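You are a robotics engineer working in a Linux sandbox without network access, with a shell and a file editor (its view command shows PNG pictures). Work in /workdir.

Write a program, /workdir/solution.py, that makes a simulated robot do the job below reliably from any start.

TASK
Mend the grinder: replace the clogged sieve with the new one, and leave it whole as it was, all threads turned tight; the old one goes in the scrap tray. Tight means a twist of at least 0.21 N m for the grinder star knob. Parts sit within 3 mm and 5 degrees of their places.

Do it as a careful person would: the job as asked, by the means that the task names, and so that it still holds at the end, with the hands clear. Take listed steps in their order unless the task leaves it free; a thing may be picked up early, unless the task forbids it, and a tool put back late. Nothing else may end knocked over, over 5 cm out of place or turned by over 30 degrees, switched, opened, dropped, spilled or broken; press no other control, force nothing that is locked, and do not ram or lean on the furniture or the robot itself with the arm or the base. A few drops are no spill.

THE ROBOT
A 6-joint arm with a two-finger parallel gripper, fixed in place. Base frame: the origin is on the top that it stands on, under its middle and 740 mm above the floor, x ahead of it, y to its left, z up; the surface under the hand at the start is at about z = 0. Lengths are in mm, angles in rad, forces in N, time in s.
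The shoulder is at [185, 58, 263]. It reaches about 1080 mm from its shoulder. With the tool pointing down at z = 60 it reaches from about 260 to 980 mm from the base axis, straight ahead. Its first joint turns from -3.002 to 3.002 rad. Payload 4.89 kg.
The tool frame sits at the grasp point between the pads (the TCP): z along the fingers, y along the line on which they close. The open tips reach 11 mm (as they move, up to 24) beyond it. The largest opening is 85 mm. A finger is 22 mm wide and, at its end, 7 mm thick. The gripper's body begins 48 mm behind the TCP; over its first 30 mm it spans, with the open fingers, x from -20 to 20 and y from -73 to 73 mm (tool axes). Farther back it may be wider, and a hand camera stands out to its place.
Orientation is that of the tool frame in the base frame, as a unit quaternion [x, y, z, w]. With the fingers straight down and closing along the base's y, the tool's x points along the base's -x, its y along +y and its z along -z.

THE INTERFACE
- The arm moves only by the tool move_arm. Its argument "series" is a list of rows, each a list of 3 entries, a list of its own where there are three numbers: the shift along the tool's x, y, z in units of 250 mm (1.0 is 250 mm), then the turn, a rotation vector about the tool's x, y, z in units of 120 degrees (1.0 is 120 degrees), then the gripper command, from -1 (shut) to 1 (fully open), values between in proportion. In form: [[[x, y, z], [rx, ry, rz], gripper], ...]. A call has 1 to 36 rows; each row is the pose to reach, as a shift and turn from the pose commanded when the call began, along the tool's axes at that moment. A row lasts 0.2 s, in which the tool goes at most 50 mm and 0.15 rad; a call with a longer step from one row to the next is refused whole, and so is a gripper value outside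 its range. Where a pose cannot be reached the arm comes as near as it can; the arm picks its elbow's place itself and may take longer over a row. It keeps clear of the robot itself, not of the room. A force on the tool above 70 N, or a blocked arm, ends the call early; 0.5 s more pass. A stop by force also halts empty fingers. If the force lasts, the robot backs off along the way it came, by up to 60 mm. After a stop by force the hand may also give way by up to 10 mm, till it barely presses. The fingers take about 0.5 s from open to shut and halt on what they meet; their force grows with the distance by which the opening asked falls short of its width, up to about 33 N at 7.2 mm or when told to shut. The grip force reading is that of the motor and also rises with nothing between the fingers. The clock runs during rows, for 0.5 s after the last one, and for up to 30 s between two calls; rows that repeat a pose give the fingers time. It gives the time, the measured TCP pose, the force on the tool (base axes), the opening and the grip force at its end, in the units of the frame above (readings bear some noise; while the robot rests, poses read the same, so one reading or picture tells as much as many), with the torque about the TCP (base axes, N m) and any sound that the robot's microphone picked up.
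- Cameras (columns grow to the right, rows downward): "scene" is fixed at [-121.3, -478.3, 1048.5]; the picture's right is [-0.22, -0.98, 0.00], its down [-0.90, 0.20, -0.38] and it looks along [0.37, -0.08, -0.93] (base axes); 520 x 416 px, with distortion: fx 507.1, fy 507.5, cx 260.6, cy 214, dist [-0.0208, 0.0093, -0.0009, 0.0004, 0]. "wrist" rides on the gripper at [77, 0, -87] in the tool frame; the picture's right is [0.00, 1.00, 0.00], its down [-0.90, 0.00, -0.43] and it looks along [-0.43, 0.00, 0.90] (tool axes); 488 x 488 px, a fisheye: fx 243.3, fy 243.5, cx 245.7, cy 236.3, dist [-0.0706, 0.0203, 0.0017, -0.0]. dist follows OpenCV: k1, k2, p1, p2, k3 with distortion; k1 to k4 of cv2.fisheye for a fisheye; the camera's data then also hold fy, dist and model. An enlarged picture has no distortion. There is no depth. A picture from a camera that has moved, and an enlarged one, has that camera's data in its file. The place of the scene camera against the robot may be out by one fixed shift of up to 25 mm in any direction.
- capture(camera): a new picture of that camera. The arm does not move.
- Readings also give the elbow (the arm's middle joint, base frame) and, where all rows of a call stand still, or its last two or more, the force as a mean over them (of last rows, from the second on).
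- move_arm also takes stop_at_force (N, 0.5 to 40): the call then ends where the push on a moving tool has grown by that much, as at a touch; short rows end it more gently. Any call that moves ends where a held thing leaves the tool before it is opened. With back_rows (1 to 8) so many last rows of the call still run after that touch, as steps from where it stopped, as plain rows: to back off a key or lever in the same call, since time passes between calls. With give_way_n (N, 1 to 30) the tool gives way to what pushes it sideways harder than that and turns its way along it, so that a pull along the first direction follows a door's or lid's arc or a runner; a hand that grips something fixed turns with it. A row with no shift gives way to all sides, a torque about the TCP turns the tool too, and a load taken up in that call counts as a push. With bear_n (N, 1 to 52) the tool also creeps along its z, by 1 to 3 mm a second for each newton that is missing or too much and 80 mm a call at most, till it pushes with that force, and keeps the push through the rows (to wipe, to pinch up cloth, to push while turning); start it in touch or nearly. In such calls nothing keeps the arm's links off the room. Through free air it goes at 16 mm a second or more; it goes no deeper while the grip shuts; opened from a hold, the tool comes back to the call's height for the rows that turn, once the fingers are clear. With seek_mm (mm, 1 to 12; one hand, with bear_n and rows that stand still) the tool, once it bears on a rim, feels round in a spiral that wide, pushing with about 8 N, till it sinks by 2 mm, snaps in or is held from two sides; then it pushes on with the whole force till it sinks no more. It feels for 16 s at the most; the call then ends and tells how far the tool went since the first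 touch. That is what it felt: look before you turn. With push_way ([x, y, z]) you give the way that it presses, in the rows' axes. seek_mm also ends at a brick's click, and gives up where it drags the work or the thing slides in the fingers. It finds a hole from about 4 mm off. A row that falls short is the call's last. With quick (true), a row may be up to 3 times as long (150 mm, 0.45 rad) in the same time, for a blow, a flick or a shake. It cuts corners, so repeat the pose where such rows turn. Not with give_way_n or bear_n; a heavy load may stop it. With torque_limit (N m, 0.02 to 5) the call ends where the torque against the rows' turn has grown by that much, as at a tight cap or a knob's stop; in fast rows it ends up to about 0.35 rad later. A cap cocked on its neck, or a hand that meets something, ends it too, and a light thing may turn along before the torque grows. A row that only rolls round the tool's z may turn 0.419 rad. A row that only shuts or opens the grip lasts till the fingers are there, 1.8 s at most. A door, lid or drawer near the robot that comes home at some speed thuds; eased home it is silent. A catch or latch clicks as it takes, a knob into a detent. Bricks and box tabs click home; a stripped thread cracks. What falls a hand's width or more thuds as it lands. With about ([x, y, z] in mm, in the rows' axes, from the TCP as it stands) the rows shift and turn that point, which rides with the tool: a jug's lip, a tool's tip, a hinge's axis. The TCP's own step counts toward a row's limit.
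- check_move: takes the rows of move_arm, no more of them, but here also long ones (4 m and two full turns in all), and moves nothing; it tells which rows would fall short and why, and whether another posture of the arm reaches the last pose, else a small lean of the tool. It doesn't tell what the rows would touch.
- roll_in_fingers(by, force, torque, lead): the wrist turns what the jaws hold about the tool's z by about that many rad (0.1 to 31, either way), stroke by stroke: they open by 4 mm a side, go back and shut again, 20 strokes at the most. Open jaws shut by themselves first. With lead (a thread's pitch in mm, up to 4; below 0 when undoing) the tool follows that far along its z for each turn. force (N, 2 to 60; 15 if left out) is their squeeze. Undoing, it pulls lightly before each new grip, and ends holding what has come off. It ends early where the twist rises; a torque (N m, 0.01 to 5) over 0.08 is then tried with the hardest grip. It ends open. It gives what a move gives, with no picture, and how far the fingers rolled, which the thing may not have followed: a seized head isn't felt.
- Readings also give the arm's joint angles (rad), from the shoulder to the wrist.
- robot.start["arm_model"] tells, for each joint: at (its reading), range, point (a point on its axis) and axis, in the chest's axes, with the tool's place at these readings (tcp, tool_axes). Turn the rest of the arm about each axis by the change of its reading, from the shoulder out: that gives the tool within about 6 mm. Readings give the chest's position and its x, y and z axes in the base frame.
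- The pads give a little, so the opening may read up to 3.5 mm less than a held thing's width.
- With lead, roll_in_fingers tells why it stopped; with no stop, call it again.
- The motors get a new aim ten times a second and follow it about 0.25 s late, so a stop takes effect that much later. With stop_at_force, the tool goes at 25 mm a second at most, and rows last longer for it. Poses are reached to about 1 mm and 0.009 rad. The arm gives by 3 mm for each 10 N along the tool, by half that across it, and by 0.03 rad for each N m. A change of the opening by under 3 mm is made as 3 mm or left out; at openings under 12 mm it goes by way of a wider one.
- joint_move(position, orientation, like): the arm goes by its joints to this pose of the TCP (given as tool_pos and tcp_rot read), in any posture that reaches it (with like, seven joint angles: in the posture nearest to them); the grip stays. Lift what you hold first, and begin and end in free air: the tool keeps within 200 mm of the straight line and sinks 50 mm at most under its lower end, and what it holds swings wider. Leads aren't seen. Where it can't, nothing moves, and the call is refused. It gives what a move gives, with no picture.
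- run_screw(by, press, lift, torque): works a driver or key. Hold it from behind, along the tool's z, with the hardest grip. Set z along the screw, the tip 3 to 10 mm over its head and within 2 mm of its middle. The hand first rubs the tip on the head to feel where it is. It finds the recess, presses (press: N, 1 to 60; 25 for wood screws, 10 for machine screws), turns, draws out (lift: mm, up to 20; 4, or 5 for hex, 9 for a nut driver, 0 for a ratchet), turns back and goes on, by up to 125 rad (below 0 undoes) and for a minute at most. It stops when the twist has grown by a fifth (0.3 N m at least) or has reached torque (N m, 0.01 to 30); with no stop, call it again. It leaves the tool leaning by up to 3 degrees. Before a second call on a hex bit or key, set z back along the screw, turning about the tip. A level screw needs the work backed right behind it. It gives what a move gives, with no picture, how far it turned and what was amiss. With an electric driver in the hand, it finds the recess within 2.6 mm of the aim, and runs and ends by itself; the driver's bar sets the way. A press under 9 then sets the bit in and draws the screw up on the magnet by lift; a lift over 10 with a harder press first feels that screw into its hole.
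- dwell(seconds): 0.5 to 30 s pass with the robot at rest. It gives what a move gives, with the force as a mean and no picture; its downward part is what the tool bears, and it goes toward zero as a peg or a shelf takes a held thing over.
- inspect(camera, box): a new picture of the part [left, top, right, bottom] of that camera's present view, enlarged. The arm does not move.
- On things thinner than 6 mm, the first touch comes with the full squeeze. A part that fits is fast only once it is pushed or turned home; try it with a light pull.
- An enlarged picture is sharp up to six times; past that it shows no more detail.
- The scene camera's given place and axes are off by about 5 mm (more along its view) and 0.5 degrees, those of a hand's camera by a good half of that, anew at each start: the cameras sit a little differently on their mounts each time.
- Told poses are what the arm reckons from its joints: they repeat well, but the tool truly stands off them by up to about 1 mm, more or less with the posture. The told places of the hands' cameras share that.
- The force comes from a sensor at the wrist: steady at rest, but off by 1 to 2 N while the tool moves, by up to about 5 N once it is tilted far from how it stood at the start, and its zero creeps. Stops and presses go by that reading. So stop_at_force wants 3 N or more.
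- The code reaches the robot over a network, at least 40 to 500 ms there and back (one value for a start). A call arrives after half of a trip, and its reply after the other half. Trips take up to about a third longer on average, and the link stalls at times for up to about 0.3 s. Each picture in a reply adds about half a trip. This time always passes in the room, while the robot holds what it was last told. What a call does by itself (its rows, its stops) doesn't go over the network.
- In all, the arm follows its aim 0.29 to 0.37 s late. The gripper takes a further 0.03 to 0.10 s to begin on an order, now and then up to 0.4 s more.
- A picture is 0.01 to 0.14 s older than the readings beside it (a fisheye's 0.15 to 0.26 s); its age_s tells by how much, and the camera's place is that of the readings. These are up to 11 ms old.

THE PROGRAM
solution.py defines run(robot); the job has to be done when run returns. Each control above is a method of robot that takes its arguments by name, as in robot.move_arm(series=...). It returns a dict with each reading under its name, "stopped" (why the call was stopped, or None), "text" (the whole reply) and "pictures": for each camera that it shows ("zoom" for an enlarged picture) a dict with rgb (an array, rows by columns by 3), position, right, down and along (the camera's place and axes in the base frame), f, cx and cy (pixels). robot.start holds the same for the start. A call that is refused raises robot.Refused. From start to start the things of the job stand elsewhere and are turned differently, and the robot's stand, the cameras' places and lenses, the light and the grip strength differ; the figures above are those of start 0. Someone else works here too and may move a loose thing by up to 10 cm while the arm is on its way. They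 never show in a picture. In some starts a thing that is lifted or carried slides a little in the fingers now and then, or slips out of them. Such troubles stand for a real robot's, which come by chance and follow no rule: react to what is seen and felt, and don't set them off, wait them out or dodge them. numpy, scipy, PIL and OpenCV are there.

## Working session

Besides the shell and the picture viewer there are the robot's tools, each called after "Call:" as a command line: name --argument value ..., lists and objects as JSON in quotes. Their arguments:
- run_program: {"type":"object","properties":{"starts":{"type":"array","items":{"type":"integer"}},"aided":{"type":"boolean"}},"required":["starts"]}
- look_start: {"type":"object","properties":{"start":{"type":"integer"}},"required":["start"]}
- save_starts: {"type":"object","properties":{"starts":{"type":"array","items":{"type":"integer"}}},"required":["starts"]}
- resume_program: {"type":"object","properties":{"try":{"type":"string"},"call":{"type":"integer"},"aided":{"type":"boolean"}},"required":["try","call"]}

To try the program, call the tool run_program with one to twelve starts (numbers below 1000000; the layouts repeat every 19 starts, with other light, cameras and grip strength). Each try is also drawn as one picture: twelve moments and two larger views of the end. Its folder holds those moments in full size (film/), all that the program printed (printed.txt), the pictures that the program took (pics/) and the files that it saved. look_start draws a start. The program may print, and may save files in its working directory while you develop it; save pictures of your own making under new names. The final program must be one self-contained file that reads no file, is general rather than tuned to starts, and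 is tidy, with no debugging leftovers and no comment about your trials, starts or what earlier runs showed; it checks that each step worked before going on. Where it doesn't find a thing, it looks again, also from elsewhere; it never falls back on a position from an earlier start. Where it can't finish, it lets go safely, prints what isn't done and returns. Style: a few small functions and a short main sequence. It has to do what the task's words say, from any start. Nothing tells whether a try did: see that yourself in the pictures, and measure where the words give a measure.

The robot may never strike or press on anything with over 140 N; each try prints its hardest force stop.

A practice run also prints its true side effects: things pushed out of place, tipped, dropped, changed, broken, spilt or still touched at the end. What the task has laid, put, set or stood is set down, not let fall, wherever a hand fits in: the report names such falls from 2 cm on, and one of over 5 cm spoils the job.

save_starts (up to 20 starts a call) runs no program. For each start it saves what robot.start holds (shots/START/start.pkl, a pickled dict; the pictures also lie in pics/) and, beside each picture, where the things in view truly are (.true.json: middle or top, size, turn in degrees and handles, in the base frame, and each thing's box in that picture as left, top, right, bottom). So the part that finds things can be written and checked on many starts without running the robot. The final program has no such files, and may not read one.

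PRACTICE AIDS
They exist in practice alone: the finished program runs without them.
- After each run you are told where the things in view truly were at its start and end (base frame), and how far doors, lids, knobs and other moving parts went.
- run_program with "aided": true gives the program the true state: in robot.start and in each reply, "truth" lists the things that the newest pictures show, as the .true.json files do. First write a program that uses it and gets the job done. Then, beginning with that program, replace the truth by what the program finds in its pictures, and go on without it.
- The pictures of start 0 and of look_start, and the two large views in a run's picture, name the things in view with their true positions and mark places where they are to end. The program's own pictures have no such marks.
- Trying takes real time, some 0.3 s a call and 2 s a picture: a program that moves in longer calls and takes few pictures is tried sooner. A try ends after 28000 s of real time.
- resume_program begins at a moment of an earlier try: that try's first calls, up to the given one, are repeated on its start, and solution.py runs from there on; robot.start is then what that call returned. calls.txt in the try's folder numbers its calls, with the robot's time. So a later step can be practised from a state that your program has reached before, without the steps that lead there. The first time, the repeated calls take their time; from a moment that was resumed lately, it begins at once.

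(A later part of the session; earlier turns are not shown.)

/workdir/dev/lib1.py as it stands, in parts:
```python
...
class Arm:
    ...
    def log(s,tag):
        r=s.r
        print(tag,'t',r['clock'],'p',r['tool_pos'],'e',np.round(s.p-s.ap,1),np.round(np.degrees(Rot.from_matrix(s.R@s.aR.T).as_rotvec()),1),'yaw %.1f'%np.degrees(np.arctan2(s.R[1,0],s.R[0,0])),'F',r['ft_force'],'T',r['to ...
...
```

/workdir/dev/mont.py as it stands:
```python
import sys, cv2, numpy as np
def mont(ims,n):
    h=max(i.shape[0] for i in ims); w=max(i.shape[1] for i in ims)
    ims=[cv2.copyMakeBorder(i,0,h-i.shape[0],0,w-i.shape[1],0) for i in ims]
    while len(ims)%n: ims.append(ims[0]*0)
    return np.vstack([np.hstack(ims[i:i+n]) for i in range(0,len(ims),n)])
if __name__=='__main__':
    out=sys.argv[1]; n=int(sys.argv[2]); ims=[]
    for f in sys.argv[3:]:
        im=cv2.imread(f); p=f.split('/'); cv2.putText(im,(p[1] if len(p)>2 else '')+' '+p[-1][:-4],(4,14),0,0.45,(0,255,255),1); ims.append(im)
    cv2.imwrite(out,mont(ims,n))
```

```bash
cd /workdir; cat > dev/vis.py <<'E'
from dataclasses import dataclass

import cv2
import numpy as np
from scipy.ndimage import maximum_filter
from scipy.optimize import least_squares
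from scipy.spatial.transform import Rotation

UP = np.array([0.0, 0.0, 1.0])


def wrap(angle):
    return (angle + np.pi) % (2 * np.pi) - np.pi


def unit(angle):
    return np.stack([np.cos(angle), np.sin(angle), np.zeros_like(angle)], -1)


def turn(rotvec):
    return Rotation.from_rotvec(rotvec).as_matrix()


def frame(origin, rotation=np.eye(3)):
    pose = np.eye(4)
    pose[:3, :3], pose[:3, 3] = rotation, origin
    return pose


def upright(origin, yaw=0.0):
    return frame(origin, turn(UP * yaw))


def heading(pose):
    return np.arctan2(pose[1, 0], pose[0, 0])


def nudged(pose, step):
    """The pose shifted by step[:3] and turned by step[3:] about its origin, in base axes."""
    return frame(pose[:3, 3] + step[:3], turn(step[3:]) @ pose[:3, :3])


def rim(radius, z, face=1, wall=1, at=(0, 0), lobes=0.0, n=60):
    """A round edge between a level face (1 up, -1 down) and a wall (1 outer, -1 inner).

    Each point holds its place, the edge's direction and the normals of face and wall."""
    a = np.arange(n) * 2 * np.pi / n
    r = (radius + lobes * np.cos(5 * a))[:, None]
    along = r * unit(a + np.pi / 2) - 5 * lobes * np.sin(5 * a)[:, None] * unit(a)
    along /= np.linalg.norm(along, axis=1, keepdims=True)
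    return np.stack([r * unit(a) + [*at, z], along, np.tile(UP * face, (n, 1)),
                     wall * np.cross(along, UP)], 1)


def placed(edges, pose):
    edges = edges @ pose[:3, :3].T
    edges[:, 0] += pose[:3, 3]
    return edges


class View:
    """A picture with its camera; mount is the camera's error in its own axes."""

    def __init__(self, picture, mount=np.zeros(6)):
        self.camera = picture
        self.tone = np.log(picture["rgb"].astype(np.float32) + 15)
        smooth = cv2.GaussianBlur(self.tone, (0, 0), 1.2)
        self.slope = [cv2.Sobel(smooth, -1, *d, scale=1 / 8) for d in ((1, 0), (0, 1))]
        self.remount(mount)

    def remount(self, mount):
        axes = np.array([self.camera[k] for k in ("right", "down", "along")])
        self.eye = self.camera["position"] + mount[:3] @ axes
        self.axes = turn(mount[3:]) @ axes

    def pixel(self, points):
        c = self.camera
        x, y, z = np.moveaxis((points - self.eye) @ self.axes.T, -1, 0)
        off = np.hypot(x, y) + 1e-9
        if c.get("model") == "fisheye":
            angle = np.arctan2(off, z)
            spread = angle * np.polyval([*c["dist"][::-1], 1], angle ** 2)
        else:
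            spread = off / np.maximum(z, 1e-3)
            spread *= np.polyval([*c.get("dist", [0, 0])[1::-1], 1], np.minimum(spread, 1) ** 2)
        return np.stack([c["f"] * spread * x / off + c["cx"],
                         c.get("fy", c["f"]) * spread * y / off + c["cy"]], -1)

    def facing(self, edges):
        """Those of the edge points whose face or wall looks toward the camera."""
        sight = self.eye - edges[:, 0]
        return (np.einsum("nij,nj->ni", edges[:, 2:], sight) > 0).any(1)

    def trace(self, points, along):
        """Where edge points lie in the picture, their normals there, and pixels per mm."""
        at = self.pixel(points)
        way = self.pixel(points + along * 0.5) - at
        way /= np.linalg.norm(way, axis=-1, keepdims=True) + 1e-9
        return at, way[..., ::-1] * [1, -1], self.camera["f"] / np.linalg.norm(points - self.eye, axis=-1)


def sample(image, at):
    return cv2.remap(image, at.astype(np.float32), None, cv2.INTER_LINEAR)


def agreement(view, edges, shifts):
    """How well the picture's edges run along the model's (-1 to 1), for each shift of it."""
    edges = edges[view.facing(placed(edges, frame(shifts.mean(0))))]
    gx, gy = view.slope
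    xx, yy, xy = (gx * gx).mean(2), (gy * gy).mean(2), (gx * gy).mean(2)
    field = np.dstack([xx - yy, 2 * xy]) / (xx + yy + 0.012 ** 2)[..., None]
    scores = []
    for chunk in np.array_split(shifts, 1 + len(shifts) // 2000):
        at, normal, _ = view.trace(edges[:, 0] + chunk[:, None], edges[:, 1])
        seen, (nx, ny) = sample(field, at), np.moveaxis(normal, -1, 0)
        scores.append((seen[..., 0] * (nx * nx - ny * ny) + seen[..., 1] * 2 * nx * ny).mean(1))
    return np.concatenate(scores)


def snap(view, edges, pose, reach):
    """Pairs the model's edge points with the nearest picture edges within reach (mm).

    Returns a function that gives their misfit in mm for any pose."""
    edges = edges[view.facing(placed(edges, pose))]
    world = placed(edges, pose)
    at, normal, scale = view.trace(world[:, 0], world[:, 1])
    span = np.maximum(reach * scale, 2.0)[:, None]
    steps = np.linspace(-1, 1, 41)
    line = at[:, None] + (span * steps)[..., None] * normal[:, None]
    across = sum(sample(g, line) * normal[:, None, k, None] for k, g in enumerate(view.slope))
    strength = np.linalg.norm(across, axis=2) / np.sqrt(3)
    peak = (strength[:, 1:-1] > strength[:, :-2]) & (strength[:, 1:-1] >= strength[:, 2:])
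    best = np.argmax(peak * np.sqrt(strength[:, 1:-1]) * np.exp(-steps[1:-1] ** 2), 1) + 1
    rows = np.arange(len(best))
    found, height = line[rows, best], strength[rows, best]
    weight = peak[rows, best - 1] * height ** 2 / (height ** 2 + 0.012 ** 2) / scale

    def misfit(pose):
        return weight * ((view.pixel(placed(edges, pose)[:, 0]) - found) * normal).sum(1)
    return misfit


def refine(views, edges, pose, slack, reach=3.0):
    """Fits the pose to the pictures; slack is its prior spread (3 shifts, 3 turns)."""
    step = np.zeros(6)
    for reach in np.geomspace(reach, 0.7, 5):
        misfits = [snap(view, edges, nudged(pose, step * slack), reach) for view in views]
        step = least_squares(
            lambda s: np.concatenate([f(nudged(pose, s * slack)) for f in misfits] + [0.1 * reach * s]),
            step, loss="cauchy", f_scale=0.25 * reach, max_nfev=15).x
    pose = nudged(pose, step * slack)
    return pose, np.mean([agreement(view, placed(edges, pose), np.zeros((1, 3)))[0] for view in views])
E
cat > dev/u.py <<'E'
import sys,pickle,glob,os,json
sys.path.insert(0,'/workdir/dev')
from mont import mont
import numpy as np, cv2
np.set_printoptions(precision=2,suppress=True,linewidth=170)
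def load(f):
    r=pickle.load(open(f,'rb')); return list(r['pictures'].values())[0], r.get('truth')
def tr(T,name): return [t for t in T if t['name']==name and 'centre' in t]
def draw(view,edges,im=None,col=(0,255,0),up=2,txt=''):
    if im is None: im=cv2.resize(np.ascontiguousarray(view.camera['rgb'][...,::-1]),None,fx=up,fy=up,interpolation=cv2.INTER_CUBIC)
    e=edges[view.facing(edges)]
    for u in view.pixel(e[:,0]):
        if np.abs(u).max()<3000: cv2.circle(im,tuple(int(round(x*16)) for x in (u+0.5)*up-0.5),16,col,-1,cv2.LINE_AA,4)
    if txt: cv2.putText(im,txt,(4,16),0,0.5,(0,255,255),1)
    return im
E
cat > dev/o1.py <<'E'
from u import *
from vis import *
def knob(p): return np.concatenate([rim(p[0],21,lobes=p[1]),rim(p[2],21,wall=-1,lobes=p[3],n=20)])
P=[14.9,1.0,3.0,0.3]
ims=[]
for s in (0,1,3,4,5,6,7,8,9,11,12):
    fs=sorted(glob.glob(f'/workdir/runs/013_start{s}/v00[3-8]*.pkl'))
    vs=[View(load(f)[0]) for f in fs]; T=load(fs[0])[1]
    g=tr(T,'grinder cover')[0]; gy=np.radians(g['yaw']); c=np.array([*g['centre'][:2],0])-15*unit(gy+np.pi/2)
    out=[]
    for i,a in enumerate(np.radians([210,90,330])):
        k=c+70*unit(gy+a)+UP*90
        v=vs[2*i+1]
        t=np.arange(-10,10.1,0.5); sh=np.stack([*np.meshgrid(t,t),0*np.meshgrid(t,t)[0]],-1).reshape(-1,3)
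        best=max(((sc.max(),y,sh[sc.argmax()]) for y in np.radians(np.arange(0,72,12)) for sc in [agreement(v,placed(knob(P),upright(k,y)),sh)]),key=lambda b:b[0])
        pose,q=refine([v],knob(P),upright(k+best[2],best[1]),np.array([3,3,0,0,0,0.2]),1.5)
        print(s,i,round(best[0],2),round(q,2),pose[:3,3]-k,round(np.degrees(heading(pose)-gy)%72,1))
        if i==0: ims.append(draw(v,placed(knob(P),pose))[150:700,200:750])
cv2.imwrite('/workdir/dev/a.png',mont(ims[:6],3))
E
cd dev; time python3 o1.py
```

```text
0 0 0.48 0.5 [-1.18  4.7   0.  ] 28.8
0 1 0.4 0.41 [ 6.57 -1.36  0.  ] 7.8
0 2 0.46 0.48 [-2.65 -5.    0.  ] 8.3
1 0 0.5 0.49 [ 3.55 -0.62  0.  ] 27.9
1 1 0.4 0.41 [-1.19 -3.53  0.  ] 7.6
1 2 0.47 0.43 [-1.68  2.53  0.  ] 26.9
3 0 0.46 0.43 [-0.43  4.37  0.  ] 9.3
3 1 0.4 0.42 [ 4.37 -0.13  0.  ] 18.3
3 2 0.49 0.41 [-2.92 -1.22  0.  ] 26.1
4 0 0.4 0.44 [0.74 0.48 0.  ] 34.7
4 1 0.33 0.27 [ 4.93 -0.48  0.  ] 23.8
4 2 0.39 0.42 [-0.81 -0.74  0.  ] 71.8
5 0 0.63 0.57 [3.72 1.23 0.  ] 25.2
5 1 0.51 0.45 [ 1.22 -2.16  0.  ] 24.9
5 2 0.56 0.48 [-0.87  1.86  0.  ] 10.0
6 0 0.72 0.73 [0.04 0.95 0.  ] 19.2
6 1 0.64 0.66 [ 0.88 -0.57  0.  ] 19.4
6 2 0.64 0.72 [-1.12 -1.33  0.  ] 18.5
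7 0 0.55 0.56 [ 0.94 -2.59  0.  ] 25.4
7 1 0.48 0.53 [-2.71  2.82  0.  ] 11.2
7 2 0.54 0.5 [3.69 3.29 0.  ] 11.7
8 0 0.44 0.44 [-0.99  1.64  0.  ] 34.1
8 1 0.31 0.34 [ 2.67 -1.14  0.  ] 3.8
8 2 0.42 0.46 [-1.59 -2.6   0.  ] 3.4
9 0 0.46 0.5 [4.01 1.67 0.  ] 27.0
9 1 0.45 0.45 [ 0.45 -2.94  0.  ] 8.9
9 2 0.45 0.44 [-2.02  2.48  0.  ] 9.6
11 0 0.91 0.94 [ 3.15 -1.68  0.  ] 17.8
11 1 0.84 0.86 [-5.12 -1.61  0.  ] 17.7
11 2 0.78 0.78 [-1.13  5.01  0.  ] 17.8
12 0 0.45 0.48 [-0.26  2.75  0.  ] 28.8
12 1 0.37 0.44 [ 3.25 -1.16  0.  ] 6.8
12 2 0.47 0.51 [-2.3  -2.65  0.  ] 7.5
real	0m6.242s
user	0m6.336s
sys	0m0.180s
```

View /workdir/dev/a.png

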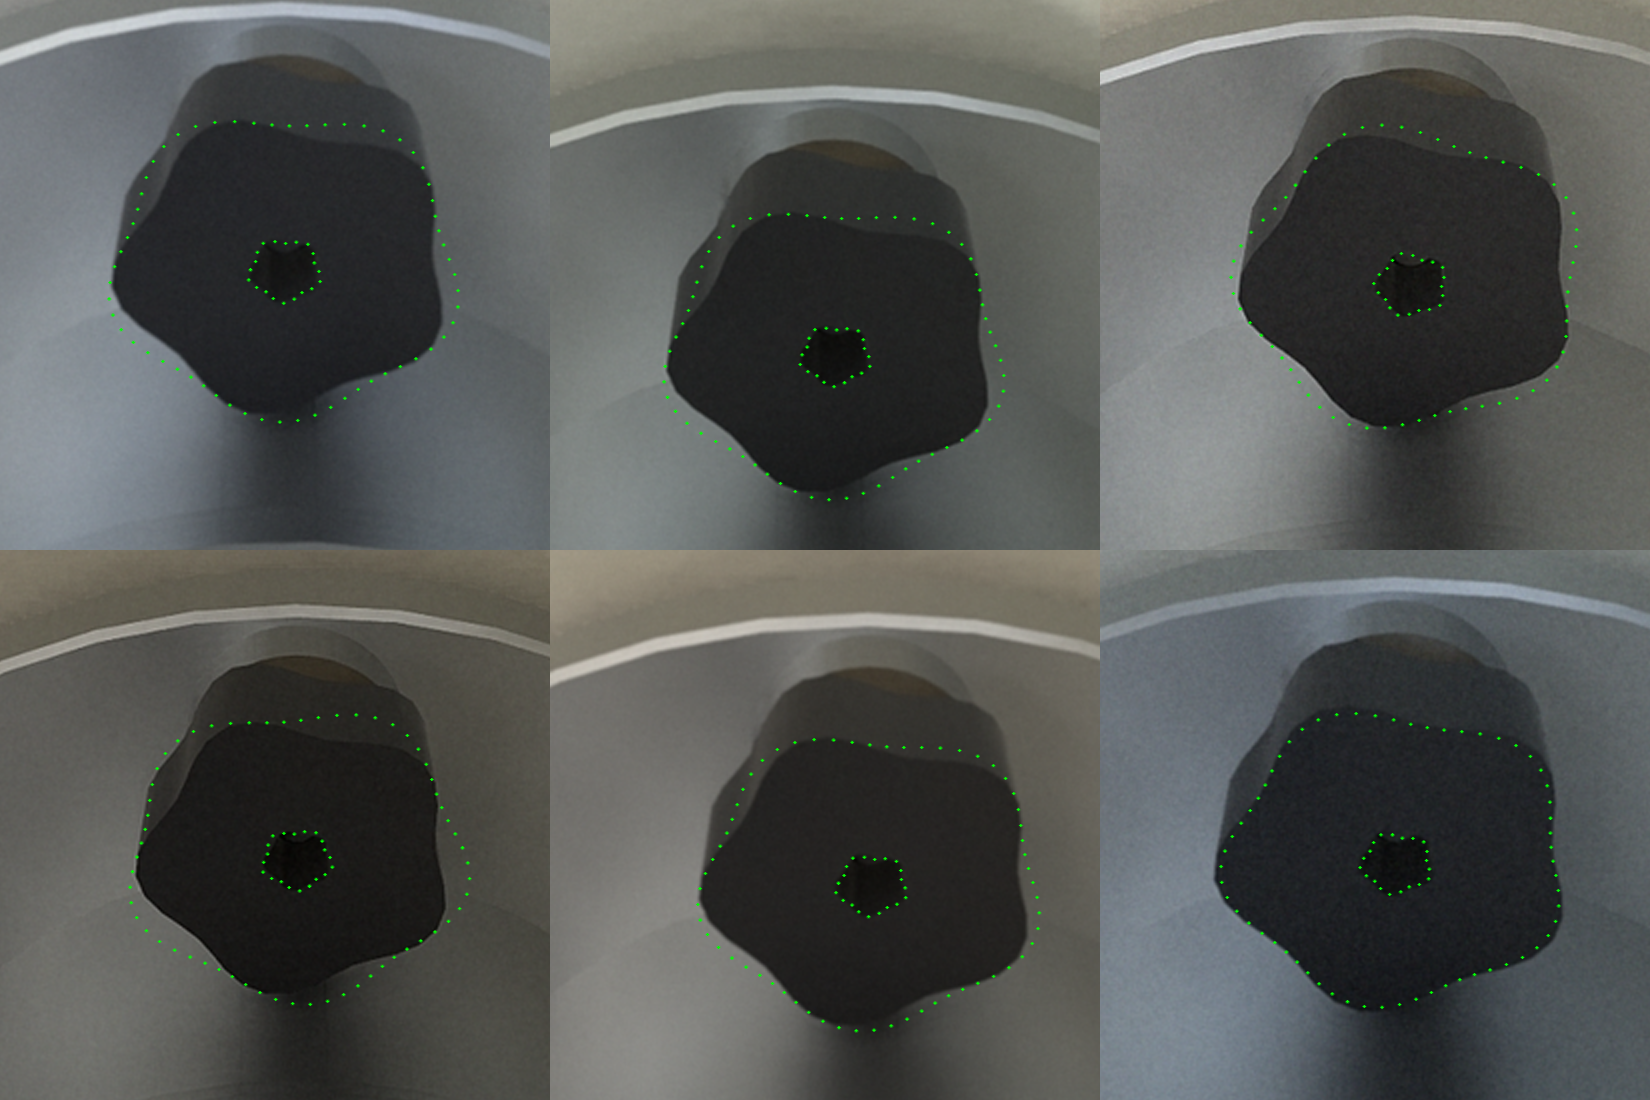

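```bash
cd /workdir/dev; cat > o2.py <<'E'
from u import *
from vis import *
import vis
names='ka kb ha hb kz plate fo fi fz body bz ph'.split()
S0=np.array([14.3,1.1,2.9,0.3,111,85,28,25.5,175,52,127,18])
SS=np.array([0.5,0.3,0.3,0.1,0.01,1,1,1,0.5,1,2,3])
def model(S):
    ka,kb,ha,hb,kz,plate,fo,fi,fz,body,bz,ph=S
    k=np.concatenate([rim(ka,kz,lobes=kb),rim(ha,kz,wall=-1,lobes=hb,n=20)])
    return np.concatenate([placed(k,upright(70*unit(a),np.radians(ph))) for a in np.radians([210,90,330])]+[rim(plate,82,n=90),rim(fo,fz),rim(fi,fz,wall=-1),rim(body,bz)])
def snap2(view,world,reach):
    keep=view.facing(world); world=world[keep]
    at, normal, scale = view.trace(world[:, 0], world[:, 1])
    span = np.maximum(reach * scale, 2.0)[:, None]
    steps = np.linspace(-1, 1, 41)
    line = at[:, None] + (span * steps)[..., None] * normal[:, None]
    across = sum(sample(g, line) * normal[:, None, k, None] for k, g in enumerate(view.slope))
    strength = np.linalg.norm(across, axis=2) / np.sqrt(3)
    peak = (strength[:, 1:-1] > strength[:, :-2]) & (strength[:, 1:-1] >= strength[:, 2:])
    best = np.argmax(peak * np.sqrt(strength[:, 1:-1]) * np.exp(-steps[1:-1] ** 2), 1) + 1
    rows = np.arange(len(best))
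    found, height = line[rows, best], strength[rows, best]
    weight = peak[rows, best - 1] * height ** 2 / (height ** 2 + 0.012 ** 2) / scale
    return lambda w: weight*((view.pixel(w[keep,0])-found)*normal).sum(1)
if __name__=='__main__':
  ims=[];A=[]
  for s in (0,1,3,4,5,6,7,8,9,11,12):
    fs=sorted(glob.glob(f'/workdir/runs/013_start{s}/v00[3-8]*.pkl'))
    vs=[View(load(f)[0]) for f in fs]; T=load(fs[0])[1]
    g=tr(T,'grinder cover')[0]; gy=np.radians(g['yaw']); c=np.array([*g['centre'][:2],0])-15*unit(gy+np.pi/2)
    sl=np.r_[3,3,3,.006,.006,.006, 2,2,0.02,SS]; x=np.zeros(len(sl))
    def st(x,free):
        p=x*sl
        for v in vs: v.remount(p[:6])
        return placed(model(S0+p[9:]*free),upright(c+[p[6],p[7],0],gy+p[8]))
    for it,reach in enumerate([7,5,4,3,2,1.5,1,0.7,0.7,0.5]):
        free=it>3
        w=st(x,free); ms=[snap2(v,w,reach) for v in vs]
        def res(x):
            w=st(x,free); return np.concatenate([m(w) for m in ms]+[0.1*reach*x])
        x=least_squares(res,x,loss='cauchy',f_scale=0.25*reach,max_nfev=10).x
    w=st(x,1); p=x*sl; A.append(S0+p[9:])
    print(s,p[:3],np.degrees(p[3:6]),p[6:8],np.degrees(p[8:9]),S0+p[9:],np.array([agreement(v,w,np.zeros((1,3)))[0] for v in vs]).mean().round(2))
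    if s in(0,4): ims+=[draw(v,w) for v in vs[:2]]
  print(dict(zip(names,np.median(A,0).round(2))))
  cv2.imwrite('/workdir/dev/a.png',mont(ims,2))
E
time python3 o2.py
```

```text
0 [-1.04  4.33 -0.97] [ 0.58 -0.05 -0.22] [ 0.84 -0.59] [0.05] [ 14.16   1.14   2.89   0.17 112.96  83.62  28.01  25.39 176.82  52.   128.08  18.09] 0.46
1 [-1.62 -2.26 -4.57] [ 0.01 -0.27  0.06] [ 0.33 -0.46] [-0.12] [ 14.18   1.14   2.8    0.09 112.86  83.55  27.94  25.37 176.78  51.97 127.87  18.22] 0.46
3 [-1.63  3.12  1.4 ] [-0.01 -0.13  0.1 ] [0.15 0.76] [-0.07] [ 14.24   1.18   2.97   0.16 110.95  84.2   27.98  25.4  174.84  51.97 125.79  18.01] 0.46
4 [-0.63  1.69 -9.22] [-0.4   0.15 -0.03] [ 0.42 -0.52] [0.05] [ 14.23   1.17   2.92   0.15 112.67  83.62  27.87  25.32 176.76  51.9  127.54  17.92] 0.45
5 [-3.56  0.36 -1.37] [ 0.11 -0.23  0.44] [1.41 0.38] [0.23] [ 14.15   1.14   2.84   0.22 112.86  83.64  28.    25.42 176.83  52.07 127.95  17.93] 0.46
6 [-1.2   1.89  9.8 ] [-0.25 -0.04 -0.02] [-0.07 -0.26] [0.] [ 14.15   1.14   2.84   0.11 110.99  84.32  27.87  25.29 175.39  51.97 125.89  17.94] 0.44
7 [ 2.21 -1.93 -3.01] [-0.11  0.19 -0.3 ] [0.69 1.18] [0.01] [ 14.25   1.15   2.88   0.09 112.84  83.59  27.99  25.4  176.67  51.94 127.76  18.15] 0.47
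8 [ 0.18  1.19 -6.49] [0.48 0.22 0.02] [-0.   -0.62] [0.01] [ 14.26   1.16   2.93   0.19 112.73  83.6   28.    25.46 176.41  51.92 127.56  17.98] 0.47
9 [-3.78 -1.21 -3.43] [-0.33 -0.59  0.04] [0.83 0.33] [0.09] [ 14.25   1.16   2.97   0.17 112.15  83.85  27.94  25.42 176.01  51.91 126.98  17.99] 0.47
11 [-1.79 -3.37  3.27] [ 0.36  0.04 -0.05] [-0.91  0.63] [-0.31] [ 14.12   1.13   2.85   0.24 111.89  83.96  27.99  25.35 175.88  52.08 127.14  17.91] 0.45
12 [-3.24  2.54 -3.75] [-0.24 -0.13 -0.17] [ 0.29 -0.37] [0.01] [ 14.15   1.16   2.82   0.12 112.87  83.58  27.92  25.32 177.    51.99 128.    18.03] 0.47
{'ka': np.float64(14.18), 'kb': np.float64(1.15), 'ha': np.float64(2.88), 'hb': np.float64(0.16), 'kz': np.float64(112.73), 'plate': np.float64(83.62), 'fo': np.float64(27.98), 'fi': np.float64(25.39), 'fz': np.float64(176.67), 'body': np.float64(51.97), 'bz': np.float64(127.56), 'ph': np.float64(17.99)}
real	0m18.492s
user	0m36.248s
sys	0m0.128s
```

View /workdir/dev/a.png

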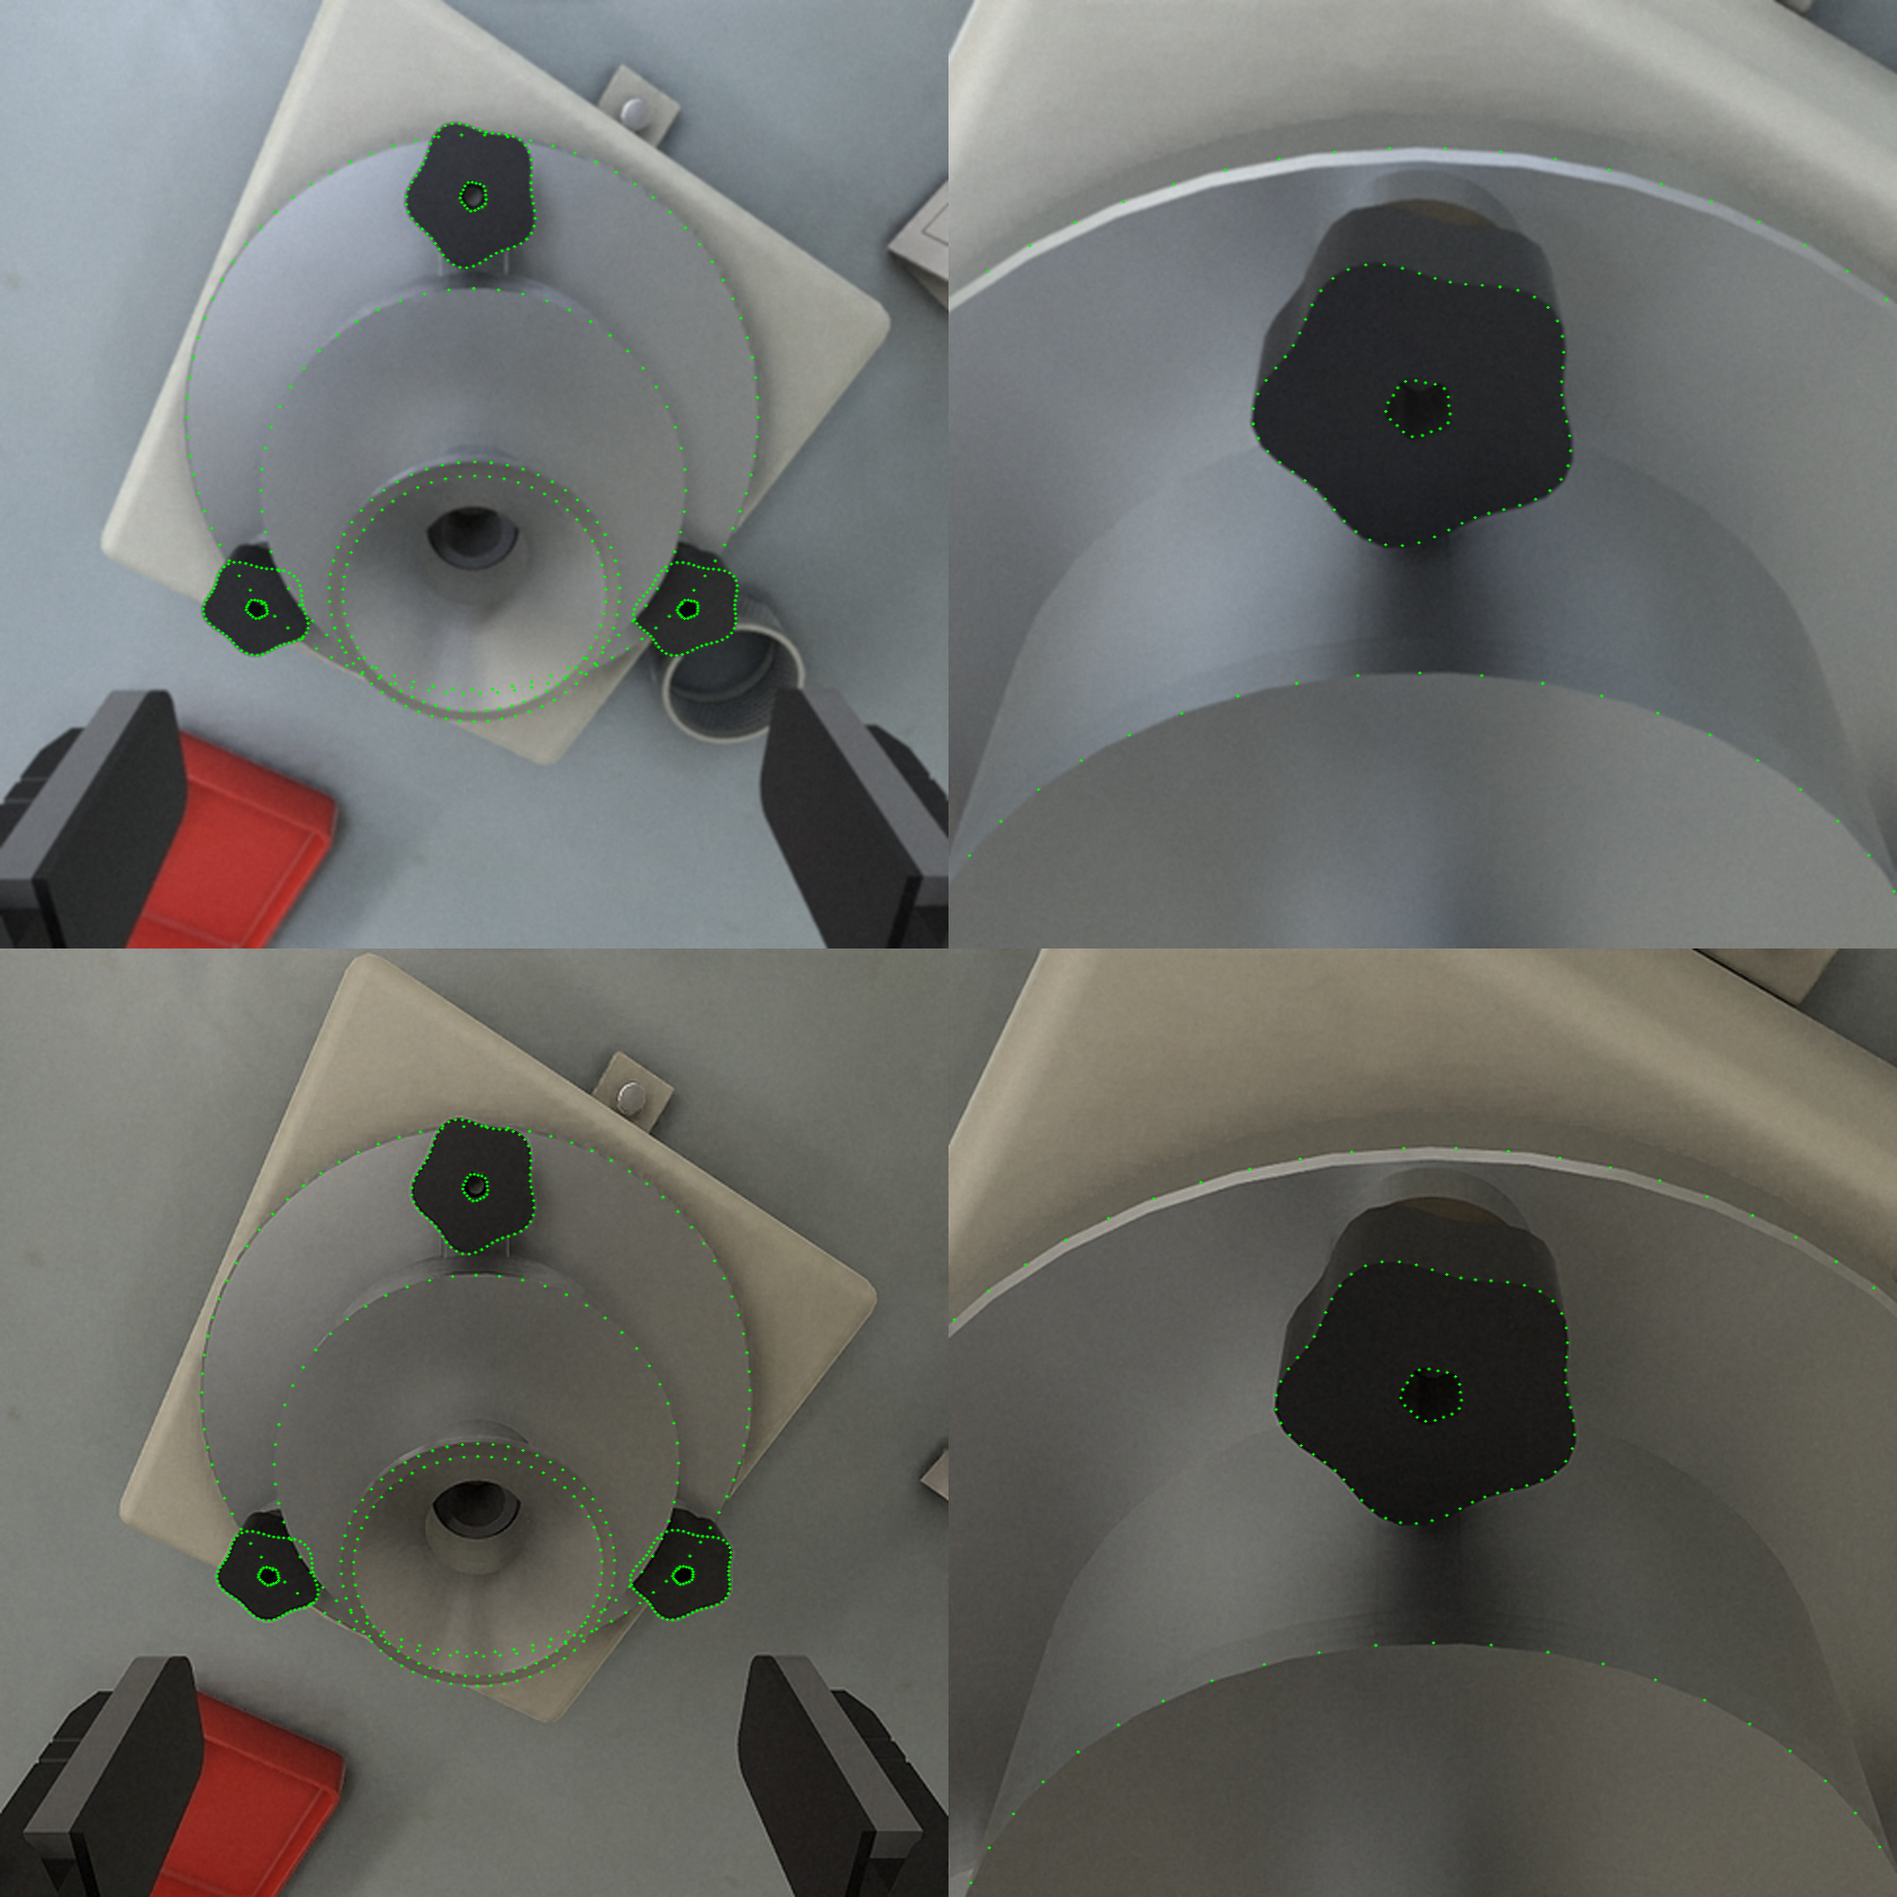

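```bash
cd /workdir/dev; cat > o3.py <<'E'
from u import *
from vis import *
from o2 import model,snap2
S=np.array([14.2,1.16,2.9,0.2,111,84.2,28,25.4,175,52,126,18])
def V(run,*ns): return [View(load(glob.glob(f'/workdir/runs/{run}_start2/v{n:03d}*.pkl')[0])[0],M) for n in ns]
M=np.zeros(6); c=np.array([610,153.,0])
vs=V('009',1,2,3,4,5)
sl=np.r_[3,3,5,.006,.006,.006, 2,2,0.02]; x=np.zeros(9)
def st(x):
    p=x*sl
    for v in vs: v.remount(p[:6])
    return placed(model(S),upright(c+[p[6],p[7],0],p[8]))
for reach in [7,5,4,3,2,1.5,1,0.7,0.7,0.5]:
    w=st(x); ms=[snap2(v,w,reach) for v in vs]
    def res(x):
        w=st(x); return np.concatenate([m(w) for m in ms]+[0.1*reach*x])
    x=least_squares(res,x,loss='cauchy',f_scale=0.25*reach,max_nfev=10).x
p=x*sl; M=p[:6]; c=c+[p[6],p[7],0]; print(M[:3],np.degrees(M[3:]),c,np.degrees(p[8])); np.save('M2.npy',M)
ims=[]
def shape(vs,fn,x0,sl,name,reaches=(2.5,2,1.5,1,0.7,0.7,0.5)):
    x=np.zeros(len(x0)); x0=np.array(x0,float); sl=np.array(sl,float)
    for reach in reaches:
        w=fn(x0+x*sl); ms=[snap2(v,w,reach) for v in vs]
        def res(x):
            w=fn(x0+x*sl); return np.concatenate([m(w) for m in ms]+[0.1*reach*x])
        x=least_squares(res,x,loss='cauchy',f_scale=0.25*reach,max_nfev=10).x
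    print(name,x0+x*sl); w=fn(x0+x*sl); ims.extend(draw(v,w,up=1.33) for v in vs)
if __name__=='__main__':
    shape(V('009',21,22),lambda p:placed(np.concatenate([rim(p[2],p[3]),rim(p[4],p[5],wall=-1),rim(p[6],p[5]),rim(p[2],p[7],face=-1)]),upright(c+[p[0],p[1],0])),[0,0,29,120,7.5,138,10.5,116],[1]*8,'throat')
    shape(V('010',4),lambda p:placed(np.concatenate([rim(p[2],116),rim(p[3],116,wall=-1),rim(p[4],89,wall=-1)]),upright(c+[p[0],p[1],0])),[0,0,29,26.5,31],[1]*5,'old')
    shape(V('010',15),lambda p:placed(np.concatenate([rim(p[2],116),rim(p[3],116,wall=-1),rim(p[4],89,wall=-1)]),upright(c+[p[0],p[1],0])),[0,0,29,26.5,31],[1]*5,'new')
    shape(V('010',8,10),lambda p:placed(np.concatenate([rim(p[2],p[3],wall=-1),rim(p[4],p[3]),rim(p[5],p[6])]),upright(c+[p[0],p[1],0])),[0,0,30.5,89,35,24,91],[1]*7,'seat')
    def cov(p):
        e=[rim(28,93),rim(25.4,93,wall=-1),rim(52,44)]
        for a in np.radians([210,90,330]): e+=[rim(p[3],8,at=70*unit(a)[:2],n=30),rim(p[4],8,wall=-1,at=70*unit(a)[:2],n=20)]
        return placed(np.concatenate(e),upright([p[0],p[1],0],p[2]))
    shape(V('009',19),cov,[380,-7,0,11.5,3.3],[2,2,.03,1,1],'cover')
    cv2.imwrite('a.png',mont(ims,3))
E
time python3 o3.py
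```

```text
[-1.2   0.27 -0.43] [ 0.14  0.18 -0.02] [609.49 153.35   0.  ] -0.26700963264299193
throat [ -0.26  -0.02  29.05 119.99   6.88 138.04   9.86 115.92]
old [-0.25  0.16 28.34 26.14 30.91]
new [-0.4  -0.88 28.16 26.12 31.39]
seat [ 0.1  -0.08 30.94 89.04 33.92 24.35 90.51]
cover [378.5   -6.32  -0.    12.02   3.32]
real	0m1.435s
user	0m2.111s
sys	0m0.076s
```

View /workdir/dev/a.png

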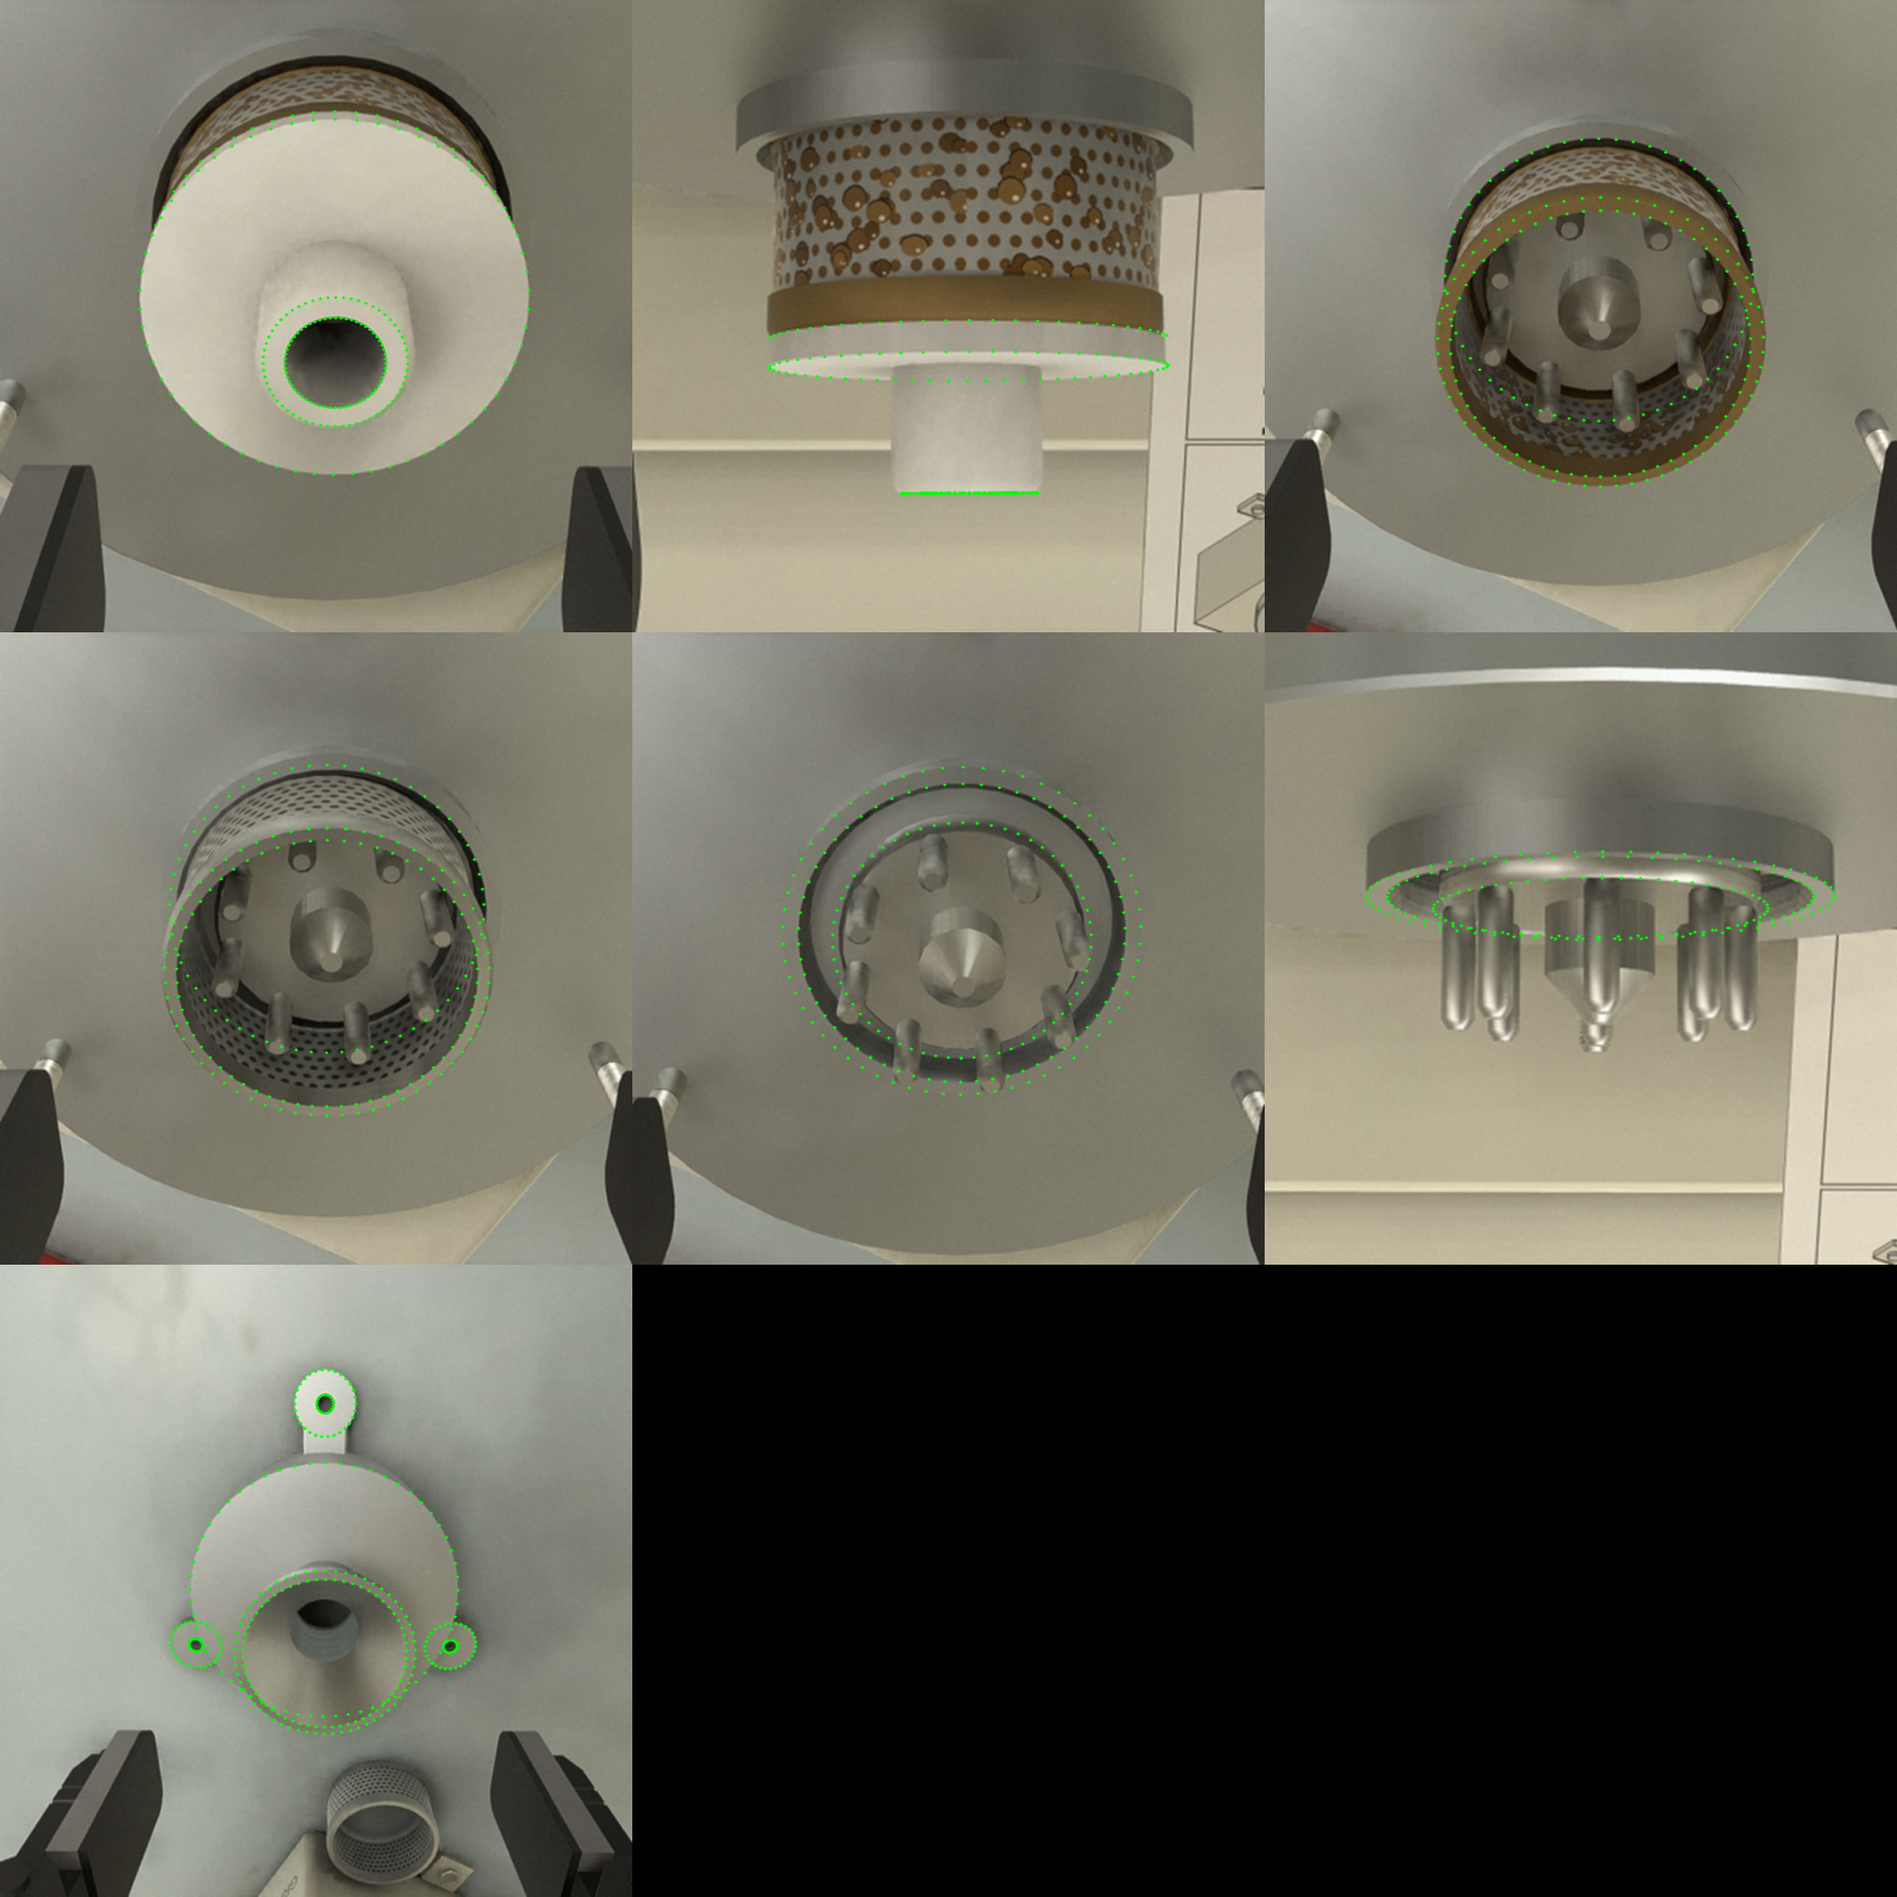

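```bash
cd /workdir/dev; cat > o4.py <<'E'
from u import *
from vis import *
def grid(half,step):
    t=np.arange(-half,half+step/2,step); x,y=np.meshgrid(t,t); return np.dstack([x,y,0*x])
v=View(load('/workdir/runs/009_start2/v001_whole.pkl')[0],np.load('M2.npy')); c=np.array([609.5,153.3,0])
ims=[]
for n in (1,3):
  v=View(load(f'/workdir/runs/009_start2/v00{n}_whole.pkl')[0],np.load('M2.npy'))
  for z in (68,5):
    im=np.ascontiguousarray(sample(v.camera['rgb'],v.pixel(grid(130,1/3)+c+UP*z))[...,::-1])
    for k in range(-130,131,10):
        q=int((k+130)*3); col=(0,0,255) if k%50==0 else (0,255,0)
        cv2.line(im,(q,385),(q,395),col); cv2.line(im,(385,q),(395,q),col)
    ims.append(im)
cv2.imwrite('a.png',mont(ims,2))
E
python3 o4.py
```

```text
(no output)
```

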